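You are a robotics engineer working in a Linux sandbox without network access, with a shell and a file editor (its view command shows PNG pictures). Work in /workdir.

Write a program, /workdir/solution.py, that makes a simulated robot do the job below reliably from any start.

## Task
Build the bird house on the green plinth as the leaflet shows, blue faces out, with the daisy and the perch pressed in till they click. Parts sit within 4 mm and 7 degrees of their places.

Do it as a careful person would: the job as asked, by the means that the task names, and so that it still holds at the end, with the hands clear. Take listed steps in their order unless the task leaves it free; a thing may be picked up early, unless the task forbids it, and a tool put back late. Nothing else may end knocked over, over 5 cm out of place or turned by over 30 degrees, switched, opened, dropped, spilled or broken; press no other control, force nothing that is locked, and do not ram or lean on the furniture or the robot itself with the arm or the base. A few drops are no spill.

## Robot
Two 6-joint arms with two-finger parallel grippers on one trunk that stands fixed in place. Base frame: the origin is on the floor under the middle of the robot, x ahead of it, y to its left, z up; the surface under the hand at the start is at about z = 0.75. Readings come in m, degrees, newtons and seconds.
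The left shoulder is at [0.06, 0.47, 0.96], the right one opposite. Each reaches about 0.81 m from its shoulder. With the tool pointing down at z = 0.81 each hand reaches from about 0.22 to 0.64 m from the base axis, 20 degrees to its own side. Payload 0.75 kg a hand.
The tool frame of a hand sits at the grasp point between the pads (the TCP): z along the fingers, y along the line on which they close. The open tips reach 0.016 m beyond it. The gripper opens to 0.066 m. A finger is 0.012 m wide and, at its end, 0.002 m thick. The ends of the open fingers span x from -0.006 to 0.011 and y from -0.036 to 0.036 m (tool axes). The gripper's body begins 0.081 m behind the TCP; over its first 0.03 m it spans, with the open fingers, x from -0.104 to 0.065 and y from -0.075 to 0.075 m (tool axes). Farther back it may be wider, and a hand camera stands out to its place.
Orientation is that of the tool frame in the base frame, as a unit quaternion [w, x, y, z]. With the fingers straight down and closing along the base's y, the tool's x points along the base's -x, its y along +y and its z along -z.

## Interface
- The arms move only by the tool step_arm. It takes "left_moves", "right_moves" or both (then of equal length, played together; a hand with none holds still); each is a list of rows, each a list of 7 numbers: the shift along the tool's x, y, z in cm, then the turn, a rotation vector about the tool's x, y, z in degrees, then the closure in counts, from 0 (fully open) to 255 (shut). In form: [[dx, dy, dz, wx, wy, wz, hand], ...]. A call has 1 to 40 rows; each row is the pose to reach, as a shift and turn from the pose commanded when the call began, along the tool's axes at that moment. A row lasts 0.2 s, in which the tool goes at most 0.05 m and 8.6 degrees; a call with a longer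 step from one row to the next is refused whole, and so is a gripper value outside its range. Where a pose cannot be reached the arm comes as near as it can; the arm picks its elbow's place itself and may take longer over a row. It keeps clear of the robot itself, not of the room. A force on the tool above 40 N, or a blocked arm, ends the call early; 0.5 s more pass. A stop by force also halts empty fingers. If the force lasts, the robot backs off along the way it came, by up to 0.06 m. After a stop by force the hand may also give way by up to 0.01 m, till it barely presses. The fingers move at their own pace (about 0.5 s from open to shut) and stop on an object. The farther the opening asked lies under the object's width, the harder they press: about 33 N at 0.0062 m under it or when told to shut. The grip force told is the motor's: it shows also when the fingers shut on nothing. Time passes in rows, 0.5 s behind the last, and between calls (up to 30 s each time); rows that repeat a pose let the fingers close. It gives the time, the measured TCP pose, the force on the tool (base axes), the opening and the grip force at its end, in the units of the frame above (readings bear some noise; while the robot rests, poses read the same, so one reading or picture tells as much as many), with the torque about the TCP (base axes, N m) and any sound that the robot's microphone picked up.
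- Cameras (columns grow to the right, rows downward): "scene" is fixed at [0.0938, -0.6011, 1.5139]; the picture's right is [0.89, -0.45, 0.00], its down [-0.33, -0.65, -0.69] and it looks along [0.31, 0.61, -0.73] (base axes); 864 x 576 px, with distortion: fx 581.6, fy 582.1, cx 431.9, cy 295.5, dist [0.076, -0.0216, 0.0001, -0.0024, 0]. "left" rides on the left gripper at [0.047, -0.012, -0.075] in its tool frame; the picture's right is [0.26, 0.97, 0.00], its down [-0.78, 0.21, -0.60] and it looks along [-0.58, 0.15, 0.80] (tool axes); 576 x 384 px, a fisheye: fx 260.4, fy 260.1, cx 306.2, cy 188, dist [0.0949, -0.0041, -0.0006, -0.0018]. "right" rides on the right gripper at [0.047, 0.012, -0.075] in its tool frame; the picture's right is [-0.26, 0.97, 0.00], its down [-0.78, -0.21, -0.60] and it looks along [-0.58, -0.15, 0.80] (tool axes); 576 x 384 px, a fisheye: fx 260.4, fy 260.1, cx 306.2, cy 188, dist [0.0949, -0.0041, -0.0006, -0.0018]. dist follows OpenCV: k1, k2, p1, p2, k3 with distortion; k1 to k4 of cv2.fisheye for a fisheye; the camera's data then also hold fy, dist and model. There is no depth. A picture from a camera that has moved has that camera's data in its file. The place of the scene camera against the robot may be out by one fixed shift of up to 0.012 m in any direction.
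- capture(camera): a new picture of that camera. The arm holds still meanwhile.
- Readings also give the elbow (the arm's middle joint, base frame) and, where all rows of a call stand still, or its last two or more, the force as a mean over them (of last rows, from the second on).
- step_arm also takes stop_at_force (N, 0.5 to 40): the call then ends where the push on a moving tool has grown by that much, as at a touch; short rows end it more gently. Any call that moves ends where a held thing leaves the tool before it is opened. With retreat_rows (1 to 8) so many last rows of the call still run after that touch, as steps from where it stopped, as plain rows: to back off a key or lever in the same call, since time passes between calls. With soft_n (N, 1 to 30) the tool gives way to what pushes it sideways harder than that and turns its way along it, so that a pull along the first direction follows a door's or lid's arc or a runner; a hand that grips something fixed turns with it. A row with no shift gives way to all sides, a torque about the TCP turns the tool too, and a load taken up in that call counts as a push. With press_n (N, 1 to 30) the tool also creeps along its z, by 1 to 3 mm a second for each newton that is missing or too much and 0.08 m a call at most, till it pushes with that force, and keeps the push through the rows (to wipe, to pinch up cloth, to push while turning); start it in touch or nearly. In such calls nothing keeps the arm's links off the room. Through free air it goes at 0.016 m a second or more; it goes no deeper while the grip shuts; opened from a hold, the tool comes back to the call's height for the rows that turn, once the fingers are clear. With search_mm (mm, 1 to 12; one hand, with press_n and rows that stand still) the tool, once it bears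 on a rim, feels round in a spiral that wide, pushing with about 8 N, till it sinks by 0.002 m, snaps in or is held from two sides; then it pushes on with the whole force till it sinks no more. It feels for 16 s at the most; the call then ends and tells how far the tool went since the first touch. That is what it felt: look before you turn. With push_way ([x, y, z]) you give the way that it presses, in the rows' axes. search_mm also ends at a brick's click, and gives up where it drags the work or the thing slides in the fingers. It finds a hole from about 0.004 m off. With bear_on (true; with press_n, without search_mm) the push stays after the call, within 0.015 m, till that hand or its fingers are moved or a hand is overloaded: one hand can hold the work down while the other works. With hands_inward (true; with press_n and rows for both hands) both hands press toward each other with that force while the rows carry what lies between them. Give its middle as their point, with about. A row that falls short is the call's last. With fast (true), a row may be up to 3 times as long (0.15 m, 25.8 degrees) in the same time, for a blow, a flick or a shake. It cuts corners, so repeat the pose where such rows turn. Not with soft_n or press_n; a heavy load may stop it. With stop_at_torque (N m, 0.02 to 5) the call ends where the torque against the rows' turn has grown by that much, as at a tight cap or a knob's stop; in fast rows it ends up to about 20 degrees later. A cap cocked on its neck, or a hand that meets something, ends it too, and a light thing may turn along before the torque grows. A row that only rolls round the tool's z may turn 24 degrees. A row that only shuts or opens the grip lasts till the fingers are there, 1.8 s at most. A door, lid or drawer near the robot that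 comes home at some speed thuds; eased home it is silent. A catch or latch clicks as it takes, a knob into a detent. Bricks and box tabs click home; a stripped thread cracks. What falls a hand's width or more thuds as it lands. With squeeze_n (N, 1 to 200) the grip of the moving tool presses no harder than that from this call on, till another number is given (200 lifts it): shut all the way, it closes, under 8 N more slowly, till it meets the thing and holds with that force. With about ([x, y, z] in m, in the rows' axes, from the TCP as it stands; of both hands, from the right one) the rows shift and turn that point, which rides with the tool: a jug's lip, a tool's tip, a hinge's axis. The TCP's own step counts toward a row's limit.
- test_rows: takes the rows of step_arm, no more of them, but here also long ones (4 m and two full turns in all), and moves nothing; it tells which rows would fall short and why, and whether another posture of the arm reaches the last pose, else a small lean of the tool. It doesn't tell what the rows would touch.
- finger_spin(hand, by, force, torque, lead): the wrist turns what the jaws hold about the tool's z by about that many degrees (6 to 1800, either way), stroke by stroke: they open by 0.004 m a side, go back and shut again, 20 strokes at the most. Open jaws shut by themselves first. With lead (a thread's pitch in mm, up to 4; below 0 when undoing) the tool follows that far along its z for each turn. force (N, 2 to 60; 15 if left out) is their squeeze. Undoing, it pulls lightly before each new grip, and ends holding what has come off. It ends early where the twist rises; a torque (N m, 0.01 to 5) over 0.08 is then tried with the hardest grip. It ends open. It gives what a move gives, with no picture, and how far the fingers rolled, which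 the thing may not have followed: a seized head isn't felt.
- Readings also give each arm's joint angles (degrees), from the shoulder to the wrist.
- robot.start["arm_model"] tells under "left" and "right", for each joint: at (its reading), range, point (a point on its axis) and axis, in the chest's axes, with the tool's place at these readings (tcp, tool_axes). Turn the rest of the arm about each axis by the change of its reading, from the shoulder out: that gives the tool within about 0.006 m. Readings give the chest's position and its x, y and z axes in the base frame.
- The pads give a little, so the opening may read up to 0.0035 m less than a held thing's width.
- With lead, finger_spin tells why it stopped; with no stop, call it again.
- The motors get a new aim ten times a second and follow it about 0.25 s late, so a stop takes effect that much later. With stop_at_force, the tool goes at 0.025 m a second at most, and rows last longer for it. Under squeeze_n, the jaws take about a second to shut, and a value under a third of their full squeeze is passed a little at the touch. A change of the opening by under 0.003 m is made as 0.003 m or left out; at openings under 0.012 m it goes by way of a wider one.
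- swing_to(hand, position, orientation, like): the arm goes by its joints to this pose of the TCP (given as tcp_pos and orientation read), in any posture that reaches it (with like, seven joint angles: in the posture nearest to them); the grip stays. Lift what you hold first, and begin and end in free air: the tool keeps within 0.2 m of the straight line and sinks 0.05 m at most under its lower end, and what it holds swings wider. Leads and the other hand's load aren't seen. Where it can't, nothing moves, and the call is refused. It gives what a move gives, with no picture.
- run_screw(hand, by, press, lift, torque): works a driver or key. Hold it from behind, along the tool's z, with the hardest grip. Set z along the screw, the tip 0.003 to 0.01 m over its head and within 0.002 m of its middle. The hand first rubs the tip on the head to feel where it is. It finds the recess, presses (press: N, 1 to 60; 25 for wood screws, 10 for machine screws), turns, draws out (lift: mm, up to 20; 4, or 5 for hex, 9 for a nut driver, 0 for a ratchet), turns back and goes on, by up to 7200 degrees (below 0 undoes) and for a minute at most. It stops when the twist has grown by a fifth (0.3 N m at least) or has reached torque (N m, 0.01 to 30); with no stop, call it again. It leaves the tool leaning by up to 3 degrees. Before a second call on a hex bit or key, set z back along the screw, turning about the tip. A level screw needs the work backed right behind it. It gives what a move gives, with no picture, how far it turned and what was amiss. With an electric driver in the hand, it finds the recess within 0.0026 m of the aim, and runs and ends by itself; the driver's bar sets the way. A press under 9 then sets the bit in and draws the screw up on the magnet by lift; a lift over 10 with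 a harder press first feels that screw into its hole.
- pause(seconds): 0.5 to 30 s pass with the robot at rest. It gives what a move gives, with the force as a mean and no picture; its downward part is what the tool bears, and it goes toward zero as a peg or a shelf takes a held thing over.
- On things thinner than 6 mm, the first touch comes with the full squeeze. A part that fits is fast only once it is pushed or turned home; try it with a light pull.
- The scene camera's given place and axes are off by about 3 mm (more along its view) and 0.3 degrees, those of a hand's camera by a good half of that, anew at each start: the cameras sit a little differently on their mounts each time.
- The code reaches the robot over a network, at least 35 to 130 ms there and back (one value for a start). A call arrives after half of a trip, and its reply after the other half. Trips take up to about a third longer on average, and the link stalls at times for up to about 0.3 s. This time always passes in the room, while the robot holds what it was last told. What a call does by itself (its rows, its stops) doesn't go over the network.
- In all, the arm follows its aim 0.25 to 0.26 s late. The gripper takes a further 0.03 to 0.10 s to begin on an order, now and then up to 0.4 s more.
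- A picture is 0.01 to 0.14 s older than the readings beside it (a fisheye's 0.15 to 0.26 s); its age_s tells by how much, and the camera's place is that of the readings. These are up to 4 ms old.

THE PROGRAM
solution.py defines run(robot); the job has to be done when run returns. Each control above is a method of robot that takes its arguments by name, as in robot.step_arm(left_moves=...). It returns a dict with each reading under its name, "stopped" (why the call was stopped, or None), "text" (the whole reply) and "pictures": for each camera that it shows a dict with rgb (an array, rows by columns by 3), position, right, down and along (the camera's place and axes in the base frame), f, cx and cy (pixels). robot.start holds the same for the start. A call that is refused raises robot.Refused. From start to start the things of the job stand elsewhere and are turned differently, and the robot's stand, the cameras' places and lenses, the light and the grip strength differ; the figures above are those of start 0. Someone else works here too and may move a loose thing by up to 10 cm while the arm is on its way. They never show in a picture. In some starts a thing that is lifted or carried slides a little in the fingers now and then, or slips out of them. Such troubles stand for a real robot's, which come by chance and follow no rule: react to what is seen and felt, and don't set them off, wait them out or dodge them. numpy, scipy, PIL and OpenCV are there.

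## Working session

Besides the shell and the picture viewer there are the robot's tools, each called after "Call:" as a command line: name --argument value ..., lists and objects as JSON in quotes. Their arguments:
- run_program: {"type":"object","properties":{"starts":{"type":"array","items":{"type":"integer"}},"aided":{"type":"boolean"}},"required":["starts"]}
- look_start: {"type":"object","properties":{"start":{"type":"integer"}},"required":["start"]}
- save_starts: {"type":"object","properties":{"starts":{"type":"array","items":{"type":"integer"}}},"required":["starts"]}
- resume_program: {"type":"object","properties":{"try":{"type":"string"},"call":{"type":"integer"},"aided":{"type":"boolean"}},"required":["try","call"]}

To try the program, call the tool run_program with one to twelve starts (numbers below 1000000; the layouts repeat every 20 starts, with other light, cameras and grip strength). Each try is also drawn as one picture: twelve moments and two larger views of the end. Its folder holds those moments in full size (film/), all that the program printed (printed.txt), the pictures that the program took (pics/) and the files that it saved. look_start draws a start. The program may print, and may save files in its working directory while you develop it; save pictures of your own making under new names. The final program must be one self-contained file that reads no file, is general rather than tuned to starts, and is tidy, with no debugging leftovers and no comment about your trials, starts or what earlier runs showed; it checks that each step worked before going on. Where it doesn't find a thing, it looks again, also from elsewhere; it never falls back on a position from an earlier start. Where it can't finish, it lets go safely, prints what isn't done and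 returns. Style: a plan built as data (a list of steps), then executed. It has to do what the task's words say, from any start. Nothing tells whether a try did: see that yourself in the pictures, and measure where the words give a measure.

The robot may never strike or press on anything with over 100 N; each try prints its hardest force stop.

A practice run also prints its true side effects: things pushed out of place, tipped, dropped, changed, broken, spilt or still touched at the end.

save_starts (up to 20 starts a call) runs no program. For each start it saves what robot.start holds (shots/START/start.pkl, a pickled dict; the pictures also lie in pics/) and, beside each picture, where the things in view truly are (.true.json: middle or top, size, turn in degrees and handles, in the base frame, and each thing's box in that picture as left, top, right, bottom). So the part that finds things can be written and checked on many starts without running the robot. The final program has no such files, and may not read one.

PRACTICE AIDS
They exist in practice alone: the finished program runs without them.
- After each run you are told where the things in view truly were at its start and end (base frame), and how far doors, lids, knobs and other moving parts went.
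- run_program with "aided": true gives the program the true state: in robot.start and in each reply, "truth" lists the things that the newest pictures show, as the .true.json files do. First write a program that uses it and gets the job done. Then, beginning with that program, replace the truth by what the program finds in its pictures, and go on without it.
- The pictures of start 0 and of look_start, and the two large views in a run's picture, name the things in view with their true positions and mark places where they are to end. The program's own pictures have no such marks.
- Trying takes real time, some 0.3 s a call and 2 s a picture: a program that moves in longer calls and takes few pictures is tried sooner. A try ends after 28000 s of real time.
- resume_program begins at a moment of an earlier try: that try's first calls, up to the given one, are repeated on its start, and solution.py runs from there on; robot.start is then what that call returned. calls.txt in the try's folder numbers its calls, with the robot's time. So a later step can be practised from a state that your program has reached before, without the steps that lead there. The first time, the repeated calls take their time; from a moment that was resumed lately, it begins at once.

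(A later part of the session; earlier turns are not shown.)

Call:
run_program --starts '[81,83,87,89,97,99]' --aided true

```text
start 81: the program ran to its end; ended at 1196 s after 644 calls; force stops 0; side effects: none; picture: runs/051_start81/film.png
truly, at the start (base frame, m): bird house plinth middle [0.43, -0.088, 0.763], turned 176.0 degrees; grooved post middle [0.363, 0.161, 0.82], turned -96.0 degrees; grooved post middle [0.443, 0.153, 0.82], turned -6.0 degrees; grooved post middle [0.357, 0.097, 0.82], turned -96.0 degrees; grooved post middle [0.436, 0.088, 0.82], turned 174.0 degrees; side wall middle [0.344, 0.284, 0.81], turned -96.0 degrees; side wall middle [0.391, 0.279, 0.81], turned -96.0 degrees; drilled gable middle [0.443, 0.274, 0.841], turned -96.0 degrees; plain gable middle [0.488, 0.269, 0.841], turned -96.0 degrees; picket fence middle [0.415, -0.485, 0.792], turned -91.0 degrees; picket fence middle [0.468, -0.486, 0.792], turned -91.0 degrees; pitched roof middle [0.446, -0.292, 0.809], turned 175.0 degrees; daisy ring middle [0.316, -0.4, 0.767], turned 177.0 degrees; perch peg middle [0.371, -0.448, 0.767], turned -98.0 degrees; parts board middle [0.412, -0.385, 0.761], turned -91.0 degrees; parts board middle [0.407, 0.197, 0.765], turned -96.0 degrees
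truly, at the end (base frame, m): bird house plinth middle [0.348, -0.075, 0.763], turned -23.0 degrees; grooved post middle [0.328, 0.005, 0.813], turned -112.0 degrees; grooved post middle [0.381, -0.127, 0.814], turned 67.0 degrees; grooved post middle [0.289, -0.088, 0.813], turned -23.0 degrees; grooved post middle [0.42, -0.033, 0.814], turned 157.0 degrees; side wall middle [0.309, -0.041, 0.823], turned -113.0 degrees; side wall middle [0.399, -0.082, 0.823], turned 67.0 degrees; drilled gable middle [0.443, 0.274, 0.841], turned -96.0 degrees; plain gable middle [0.386, -0.077, 0.854], turned -118.0 degrees; picket fence middle [0.415, -0.485, 0.792], turned -91.0 degrees; picket fence middle [0.468, -0.486, 0.792], turned -91.0 degrees; pitched roof middle [0.446, -0.292, 0.809], turned 175.0 degrees; daisy ring middle [0.316, -0.4, 0.767], turned 177.0 degrees; perch peg middle [0.371, -0.448, 0.767], turned -98.0 degrees; parts board middle [0.412, -0.385, 0.761], turned -91.0 degrees; gel swatch tile middle [0.39, -0.6, 0.751], turned -90.0 degrees
truly, parts that move: thirty second key slides from 0 (shut) to 2 (open) mm: -0 at the start, -0 to -0 on the way, -0 at the end; sixty second key slides from 0 (shut) to 2 (open) mm: -0 at the start, -0 to -0 on the way, -0 at the end
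fit a post to the plinth: the post did not come up with the hand
fit a wall to the plinth: the wall slipped out of the fingers
fit a wall to the plinth: the wall slipped out of the fingers
fit a plain gable to the plinth: the plain gable did not come up with the hand
fit a plain gable to the plinth: the left arm was held up: out of reach
fit a plain gable to the plinth: the left arm was held up: out of reach
fit a plain gable to the plinth: the left arm was held up: out of reach
fit a plain gable to the plinth: the left arm has no clear way
fit a plain gable to the plinth: the right arm has no clear way
left [8, 9, 10, 11, 12, 13, 14]

start 83: the program ran to its end; ended at 1775 s after 947 calls; force stops 0; side effects: house side0 is still touched; picture: runs/051_start83/film.png
truly, at the start (base frame, m): bird house plinth middle [0.495, 0.05, 0.763], turned -90.0 degrees; grooved post middle [0.418, 0.276, 0.82], turned -87.0 degrees; grooved post middle [0.497, 0.281, 0.82], turned 3.0 degrees; grooved post middle [0.421, 0.211, 0.82], turned -87.0 degrees; grooved post middle [0.501, 0.216, 0.82], turned -177.0 degrees; side wall middle [0.378, 0.394, 0.81], turned -87.0 degrees; side wall middle [0.426, 0.397, 0.81], turned -87.0 degrees; drilled gable middle [0.478, 0.4, 0.841], turned -87.0 degrees; plain gable middle [0.523, 0.402, 0.841], turned -87.0 degrees; picket fence middle [0.482, -0.338, 0.792], turned -91.0 degrees; picket fence middle [0.535, -0.339, 0.792], turned -91.0 degrees; pitched roof middle [0.434, -0.167, 0.809], turned -106.0 degrees; daisy ring middle [0.439, -0.306, 0.767], turned 177.0 degrees; perch peg middle [0.451, -0.359, 0.767], turned 3.0 degrees; parts board middle [0.455, 0.318, 0.765], turned -87.0 degrees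; parts board middle [0.479, -0.238, 0.761], turned -91.0 degrees
truly, at the end (base frame, m): bird house plinth middle [0.404, 0.042, 0.763], turned -22.0 degrees; grooved post middle [0.474, 0.084, 0.813], turned 158.0 degrees; grooved post middle [0.344, 0.028, 0.813], turned 158.0 degrees; grooved post middle [0.382, 0.121, 0.813], turned -112.0 degrees; grooved post middle [0.437, -0.009, 0.813], turned 68.0 degrees; side wall middle [0.109, 0.124, 0.088], turned 32.0 degrees; side wall middle [0.363, 0.075, 0.823], turned -112.0 degrees; drilled gable middle [0.478, 0.4, 0.841], turned -87.0 degrees; plain gable middle [0.522, 0.403, 0.841], turned -87.0 degrees; picket fence middle [0.482, -0.34, 0.792], turned -91.0 degrees; picket fence middle [0.535, -0.341, 0.792], turned -91.0 degrees; pitched roof middle [0.459, -0.192, 0.809], turned -121.0 degrees; daisy ring middle [0.44, -0.308, 0.767], turned 177.0 degrees; perch peg middle [0.452, -0.361, 0.767], turned 3.0 degrees; art brush middle [0.34, -0.54, 0.755], turned -90.0 degrees; gel swatch tile middle [0.44, -0.45, 0.751], turned -90.0 degrees
truly, parts that move: thirty second key slides from 0 (shut) to 2 (open) mm: -0 at the start, -0 to -0 on the way, -0 at the end; sixty second key slides from 0 (shut) to 2 (open) mm: -0 at the start, -0 to -0 on the way, -0 at the end
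fit a post to the plinth: the post did not come up with the hand
fit a post to the plinth: the post did not come up with the hand
fit a wall to the plinth: the wall slipped out of the fingers
fit a wall to the plinth: the left arm was held up: stopped in row 5 (left hand): the held thing left the tool; the commanded pose is now the measured one
fit a wall to the plinth: the wall cannot be tilted over its place
fit a post to the plinth: the post is not where it was
fit a wall to the plinth: no hand can take the wall
fit a wall to the plinth: no hand can take the wall
fit a wall to the plinth: no hand can take the wall
fit a wall to the plinth: no hand can take the wall
fit a wall to the plinth: no hand can take the wall
fit a wall to the plinth: no hand can take the wall
left [7, 8, 9, 10, 11, 12, 13, 14]

start 87: the program ran to its end; ended at 2357 s after 1275 calls; force stops 0; side effects: none; picture: runs/051_start87/film.png
truly, at the start (base frame, m): bird house plinth middle [0.442, 0.062, 0.763], turned -88.0 degrees; grooved post middle [0.352, 0.318, 0.82], turned -89.0 degrees; grooved post middle [0.432, 0.319, 0.82], turned 1.0 degrees; grooved post middle [0.352, 0.253, 0.82], turned -89.0 degrees; grooved post middle [0.432, 0.254, 0.82], turned -179.0 degrees; side wall middle [0.318, 0.438, 0.81], turned -89.0 degrees; side wall middle [0.366, 0.438, 0.81], turned -89.0 degrees; drilled gable middle [0.418, 0.439, 0.841], turned -89.0 degrees; plain gable middle [0.464, 0.439, 0.841], turned -89.0 degrees; picket fence middle [0.42, -0.323, 0.792], turned -91.0 degrees; picket fence middle [0.473, -0.324, 0.792], turned -91.0 degrees; pitched roof middle [0.438, -0.163, 0.809], turned -91.0 degrees; daisy ring middle [0.348, -0.274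, 0.767], turned -91.0 degrees; perch peg middle [0.507, -0.284, 0.767], turned 147.0 degrees; parts board middle [0.417, -0.223, 0.761], turned -91.0 degrees; parts board middle [0.391, 0.359, 0.765], turned -89.0 degrees
truly, at the end (base frame, m): bird house plinth middle [0.361, 0.067, 0.763], turned -17.0 degrees; grooved post middle [0.399, 0.019, 0.813], turned 73.0 degrees; grooved post middle [0.428, 0.115, 0.813], turned 163.0 degrees; grooved post middle [0.303, 0.048, 0.813], turned -17.0 degrees; grooved post middle [0.332, 0.144, 0.813], turned -107.0 degrees; side wall middle [0.318, 0.097, 0.823], turned -107.0 degrees; drilled gable middle [0.351, 0.033, 0.854], turned -17.0 degrees; plain gable middle [0.381, 0.129, 0.854], turned 163.0 degrees; picket fence middle [0.394, -0.018, 0.785], turned 163.0 degrees; picket fence middle [0.287, 0.016, 0.785], turned 163.0 degrees; pitched roof middle [0.366, 0.08, 0.909], turned -17.0 degrees; daisy ring middle [0.349, 0.027, 0.847], turned 163.0 degrees; perch peg middle [0.345, 0.012, 0.801], turned -15.0 degrees; art brush middle [0.29, -0.54, 0.755], turned -90.0 degrees; gel swatch tile middle [0.39, -0.45, 0.751], turned -90.0 degrees; parts board middle [0.391, 0.359, 0.765], turned -89.0 degrees
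truly, parts that move: thirty second key slides from 0 (shut) to 2 (open) mm: -0 at the start, -0 to -0 on the way, -0 at the end; sixty second key slides from 0 (shut) to 2 (open) mm: -0 at the start, -0 to -0 on the way, -0 at the end
fit a post to the plinth: the post did not come up with the hand
fit a post to the plinth: the post did not come up with the hand
fit a wall to the plinth: the wall slipped out of the fingers
fit a wall to the plinth: the wall slipped out of the fingers
fit a plain gable to the plinth: the plain gable did not come up with the hand
fit a drilled gable to the plinth: the drilled gable did not come up with the hand
fit a perch to the drilled gable: the perch slipped out of the fingers
fit a daisy to the drilled gable: the daisy slipped out of the fingers
fit a fence to the plinth: the fence slipped out of the fingers
fit a fence to the plinth: the fence slipped out of the fingers
fit a fence to the plinth: the fence is not where it was
fit a roof to the plinth: the roof slipped out of the fingers
left []

start 89: the program ran to its end; ended at 2100 s after 1177 calls; force stops 0; side effects: none; picture: runs/051_start89/film.png
truly, at the start (base frame, m): bird house plinth middle [0.423, 0.058, 0.763], turned -88.0 degrees; grooved post middle [0.35, 0.297, 0.82], turned -93.0 degrees; grooved post middle [0.43, 0.293, 0.82], turned -3.0 degrees; grooved post middle [0.347, 0.232, 0.82], turned -93.0 degrees; grooved post middle [0.427, 0.228, 0.82], turned 177.0 degrees; side wall middle [0.323, 0.419, 0.81], turned -93.0 degrees; side wall middle [0.371, 0.416, 0.81], turned -93.0 degrees; drilled gable middle [0.423, 0.414, 0.841], turned -93.0 degrees; plain gable middle [0.469, 0.412, 0.841], turned -93.0 degrees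; picket fence middle [0.433, -0.322, 0.792], turned -91.0 degrees; picket fence middle [0.486, -0.323, 0.792], turned -91.0 degrees; pitched roof middle [0.451, -0.162, 0.809], turned -91.0 degrees; daisy ring middle [0.361, -0.273, 0.767], turned -91.0 degrees; perch peg middle [0.383, -0.318, 0.767], turned 27.0 degrees; parts board middle [0.43, -0.222, 0.761], turned -91.0 degrees; leaflet middle [0.654, -0.183, 0.883], turned -90.0 degrees
truly, at the end (base frame, m): bird house plinth middle [0.352, 0.063, 0.763], turned -15.0 degrees; grooved post middle [0.391, 0.016, 0.813], turned 74.0 degrees; grooved post middle [0.417, 0.113, 0.813], turned 165.0 degrees; grooved post middle [0.294, 0.042, 0.813], turned -14.0 degrees; grooved post middle [0.32, 0.139, 0.813], turned -105.0 degrees; drilled gable middle [0.343, 0.029, 0.854], turned -15.0 degrees; plain gable middle [0.369, 0.127, 0.854], turned 165.0 degrees; picket fence middle [0.387, -0.02, 0.785], turned 165.0 degrees; picket fence middle [0.279, 0.009, 0.785], turned -15.0 degrees; pitched roof middle [0.356, 0.078, 0.908], turned -15.0 degrees; daisy ring middle [0.341, 0.023, 0.847], turned -16.0 degrees; perch peg middle [0.337, 0.008, 0.801], turned -16.0 degrees; art brush middle [0.29, -0.54, 0.755], turned -90.0 degrees; gel swatch tile middle [0.39, -0.45, 0.751], turned -90.0 degrees; gel swatch tile middle [0.39, -0.54, 0.751], turned -90.0 degrees; parts board middle [0.392, 0.335, 0.765], turned -93.0 degrees
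truly, parts that move: thirty second key slides from 0 (shut) to 2 (open) mm: -0 at the start, -0 to -0 on the way, -0 at the end; sixty second key slides from 0 (shut) to 2 (open) mm: -0 at the start, -0 to -0 on the way, -0 at the end
fit a post to the plinth: the post did not come up with the hand
fit a post to the plinth: the post did not come up with the hand
fit a wall to the plinth: the wall slipped out of the fingers
fit a wall to the plinth: the wall slipped out of the fingers
fit a plain gable to the plinth: the plain gable did not come up with the hand
fit a drilled gable to the plinth: the drilled gable did not come up with the hand
fit a perch to the drilled gable: the perch slipped out of the fingers
fit a perch to the drilled gable: the perch is not where it was
fit a perch to the drilled gable: the perch is not where it was
fit a daisy to the drilled gable: the daisy slipped out of the fingers
fit a fence to the plinth: the fence slipped out of the fingers
fit a fence to the plinth: the fence slipped out of the fingers
fit a roof to the plinth: the roof slipped out of the fingers
left []

start 97: the program ran to its end; ended at 2159 s after 1171 calls; force stops 0; side effects: none; picture: runs/051_start97/film.png
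truly, at the start (base frame, m): bird house plinth middle [0.316, -0.023, 0.763], turned -91.0 degrees; grooved post middle [0.301, 0.252, 0.82], turned -93.0 degrees; grooved post middle [0.38, 0.248, 0.82], turned -3.0 degrees; grooved post middle [0.297, 0.188, 0.82], turned -93.0 degrees; grooved post middle [0.377, 0.183, 0.82], turned 177.0 degrees; side wall middle [0.274, 0.374, 0.81], turned -93.0 degrees; side wall middle [0.322, 0.372, 0.81], turned -93.0 degrees; drilled gable middle [0.374, 0.369, 0.841], turned -93.0 degrees; plain gable middle [0.42, 0.367, 0.841], turned -93.0 degrees; picket fence middle [0.37, -0.385, 0.792], turned -90.0 degrees; picket fence middle [0.423, -0.385, 0.792], turned -90.0 degrees; pitched roof middle [0.385, -0.225, 0.809], turned -90.0 degrees; daisy ring middle [0.297, -0.337, 0.767], turned -90.0 degrees; perch peg middle [0.45, -0.393, 0.767], turned 175.0 degrees; parts board middle [0.365, -0.285, 0.761], turned -90.0 degrees; leaflet middle [0.589, -0.15, 0.883], turned -90.0 degrees
truly, at the end (base frame, m): bird house plinth middle [0.334, 0.006, 0.763], turned -18.0 degrees; grooved post middle [0.401, 0.052, 0.813], turned 163.0 degrees; grooved post middle [0.37, -0.043, 0.813], turned 72.0 degrees; grooved post middle [0.306, 0.083, 0.813], turned -109.0 degrees; grooved post middle [0.275, -0.012, 0.813], turned -18.0 degrees; drilled gable middle [0.322, -0.028, 0.854], turned -18.0 degrees; plain gable middle [0.353, 0.068, 0.854], turned 162.0 degrees; picket fence middle [0.365, -0.079, 0.785], turned 162.0 degrees; picket fence middle [0.259, -0.045, 0.785], turned -18.0 degrees; pitched roof middle [0.338, 0.021, 0.908], turned -18.0 degrees; daisy ring middle [0.32, -0.034, 0.847], turned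 162.0 degrees; perch peg middle [0.315, -0.049, 0.802], turned 162.0 degrees; gel swatch tile middle [0.34, -0.5, 0.751], turned -90.0 degrees; thirty second key middle [0.507, -0.559, 0.849], slid to -0.0 (shut 0.0, open 0.002); sixty second key middle [0.507, -0.589, 0.849], slid to -0.0 (shut 0.0, open 0.002); gel swatch tile middle [0.34, -0.59, 0.751], turned -90.0 degrees
truly, parts that move: thirty second key slides from 0 (shut) to 2 (open) mm: -0 at the start, -0 to -0 on the way, -0 at the end; sixty second key slides from 0 (shut) to 2 (open) mm: -0 at the start, -0 to -0 on the way, -0 at the end; glue nozzle turns from 0 (shut) to 120 (open) degrees: 120 at the start, 120 to 120 on the way, 120 at the end
fit a post to the plinth: the post slipped out of the fingers
fit a post to the plinth: the post did not come up with the hand
fit a wall to the plinth: the wall slipped out of the fingers
fit a wall to the plinth: the wall slipped out of the fingers
fit a plain gable to the plinth: the plain gable did not come up with the hand
fit a drilled gable to the plinth: the drilled gable did not come up with the hand
fit a perch to the drilled gable: the perch slipped out of the fingers
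fit a daisy to the drilled gable: the daisy slipped out of the fingers
fit a fence to the plinth: the fence slipped out of the fingers
fit a fence to the plinth: the fence slipped out of the fingers
fit a roof to the plinth: the roof slipped out of the fingers
left []

start 99: the program ran to its end; ended at 2505 s after 1359 calls; force stops 0; side effects: house perch is still touched; picture: runs/051_start99/film.png
truly, at the start (base frame, m): bird house plinth middle [0.367, 0.108, 0.763], turned -94.0 degrees; grooved post middle [0.325, 0.364, 0.82], turned -77.0 degrees; grooved post middle [0.403, 0.382, 0.82], turned 13.0 degrees; grooved post middle [0.34, 0.301, 0.82], turned -77.0 degrees; grooved post middle [0.418, 0.319, 0.82], turned -167.0 degrees; side wall middle [0.266, 0.474, 0.81], turned -77.0 degrees; side wall middle [0.313, 0.484, 0.81], turned -77.0 degrees; drilled gable middle [0.364, 0.496, 0.841], turned -77.0 degrees; plain gable middle [0.408, 0.506, 0.841], turned -77.0 degrees; picket fence middle [0.359, -0.261, 0.792], turned -90.0 degrees; picket fence middle [0.412, -0.261, 0.792], turned -90.0 degrees; pitched roof middle [0.374, -0.101, 0.809], turned -90.0 degrees; daisy ring middle [0.286, -0.213, 0.767], turned -90.0 degrees; perch peg middle [0.268, -0.293, 0.767], turned 24.0 degrees; parts board middle [0.354, -0.161, 0.761], turned -90.0 degrees; leaflet middle [0.607, -0.136, 0.883], turned -89.0 degrees
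truly, at the end (base frame, m): bird house plinth middle [0.355, 0.128, 0.763], turned 17.0 degrees; grooved post middle [0.413, 0.108, 0.813], turned 105.0 degrees; grooved post middle [0.385, 0.204, 0.813], turned -163.0 degrees; grooved post middle [0.317, 0.08, 0.813], turned 17.0 degrees; grooved post middle [0.289, 0.176, 0.813], turned -73.0 degrees; side wall middle [0.303, 0.129, 0.823], turned -73.0 degrees; side wall middle [0.399, 0.158, 0.823], turned 106.0 degrees; drilled gable middle [0.364, 0.094, 0.854], turned 16.0 degrees; plain gable middle [0.338, 0.19, 0.854], turned -164.0 degrees; picket fence middle [0.359, -0.261, 0.792], turned -90.0 degrees; picket fence middle [0.412, -0.261, 0.792], turned -90.0 degrees; pitched roof middle [0.374, -0.101, 0.809], turned -90.0 degrees; daisy ring middle [0.286, -0.213, 0.767], turned -90.0 degrees; parts board middle [0.354, -0.161, 0.761], turned -90.0 degrees; leaflet middle [0.607, -0.136, 0.883], turned -89.0 degrees; gel swatch tile middle [0.34, -0.4, 0.751], turned -90.0 degrees
truly, parts that move: sixty second key slides from 0 (shut) to 2 (open) mm: -0 at the start, -0 to -0 on the way, -0 at the end; thirty second key slides from 0 (shut) to 2 (open) mm: -0 at the start, -0 to -0 on the way, -0 at the end
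fit a post to the plinth: the post did not come up with the hand
fit a post to the plinth: the post did not come up with the hand
fit a wall to the plinth: the wall slipped out of the fingers
fit a wall to the plinth: the wall slipped out of the fingers
fit a plain gable to the plinth: the plain gable did not come up with the hand
fit a drilled gable to the plinth: the drilled gable did not come up with the hand
fit a perch to the drilled gable: the perch slipped out of the fingers
while recovering: the perch is nowhere to be seen
while recovering: the perch is nowhere to be seen
while recovering: the perch is nowhere to be seen
fit a perch to the drilled gable: the perch is not where it was
while recovering: the perch is nowhere to be seen
while recovering: the perch is nowhere to be seen
while recovering: the perch is nowhere to be seen
fit a perch to the drilled gable: the perch is not where it was
```

```bash
cd /workdir; wc -l src/*; ls runs | tail -20
```

```text
    38 src/00_head.py
    73 src/10_geometry.py
   258 src/20_shapes.py
   243 src/30_vision.py
    75 src/40_belief.py
   110 src/50_linkage.py
   149 src/60_arm.py
   112 src/65_planning.py
   252 src/70_scene.py
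   135 src/72_search.py
    78 src/74_survey.py
   216 src/76_grips.py
    91 src/78_handling.py
    85 src/79_plinth.py
   232 src/80_fitting.py
    88 src/82_pressing.py
    82 src/85_recovery.py
   119 src/90_plan.py
  2436 total
048_start75
048_start77
049_start61
049_start65
049_start68
049_start71
049_start80
049_start95
050_start66
050_start67
050_start69
050_start70
050_start72
050_start73
051_start81
051_start83
051_start87
051_start89
051_start97
051_start99
```

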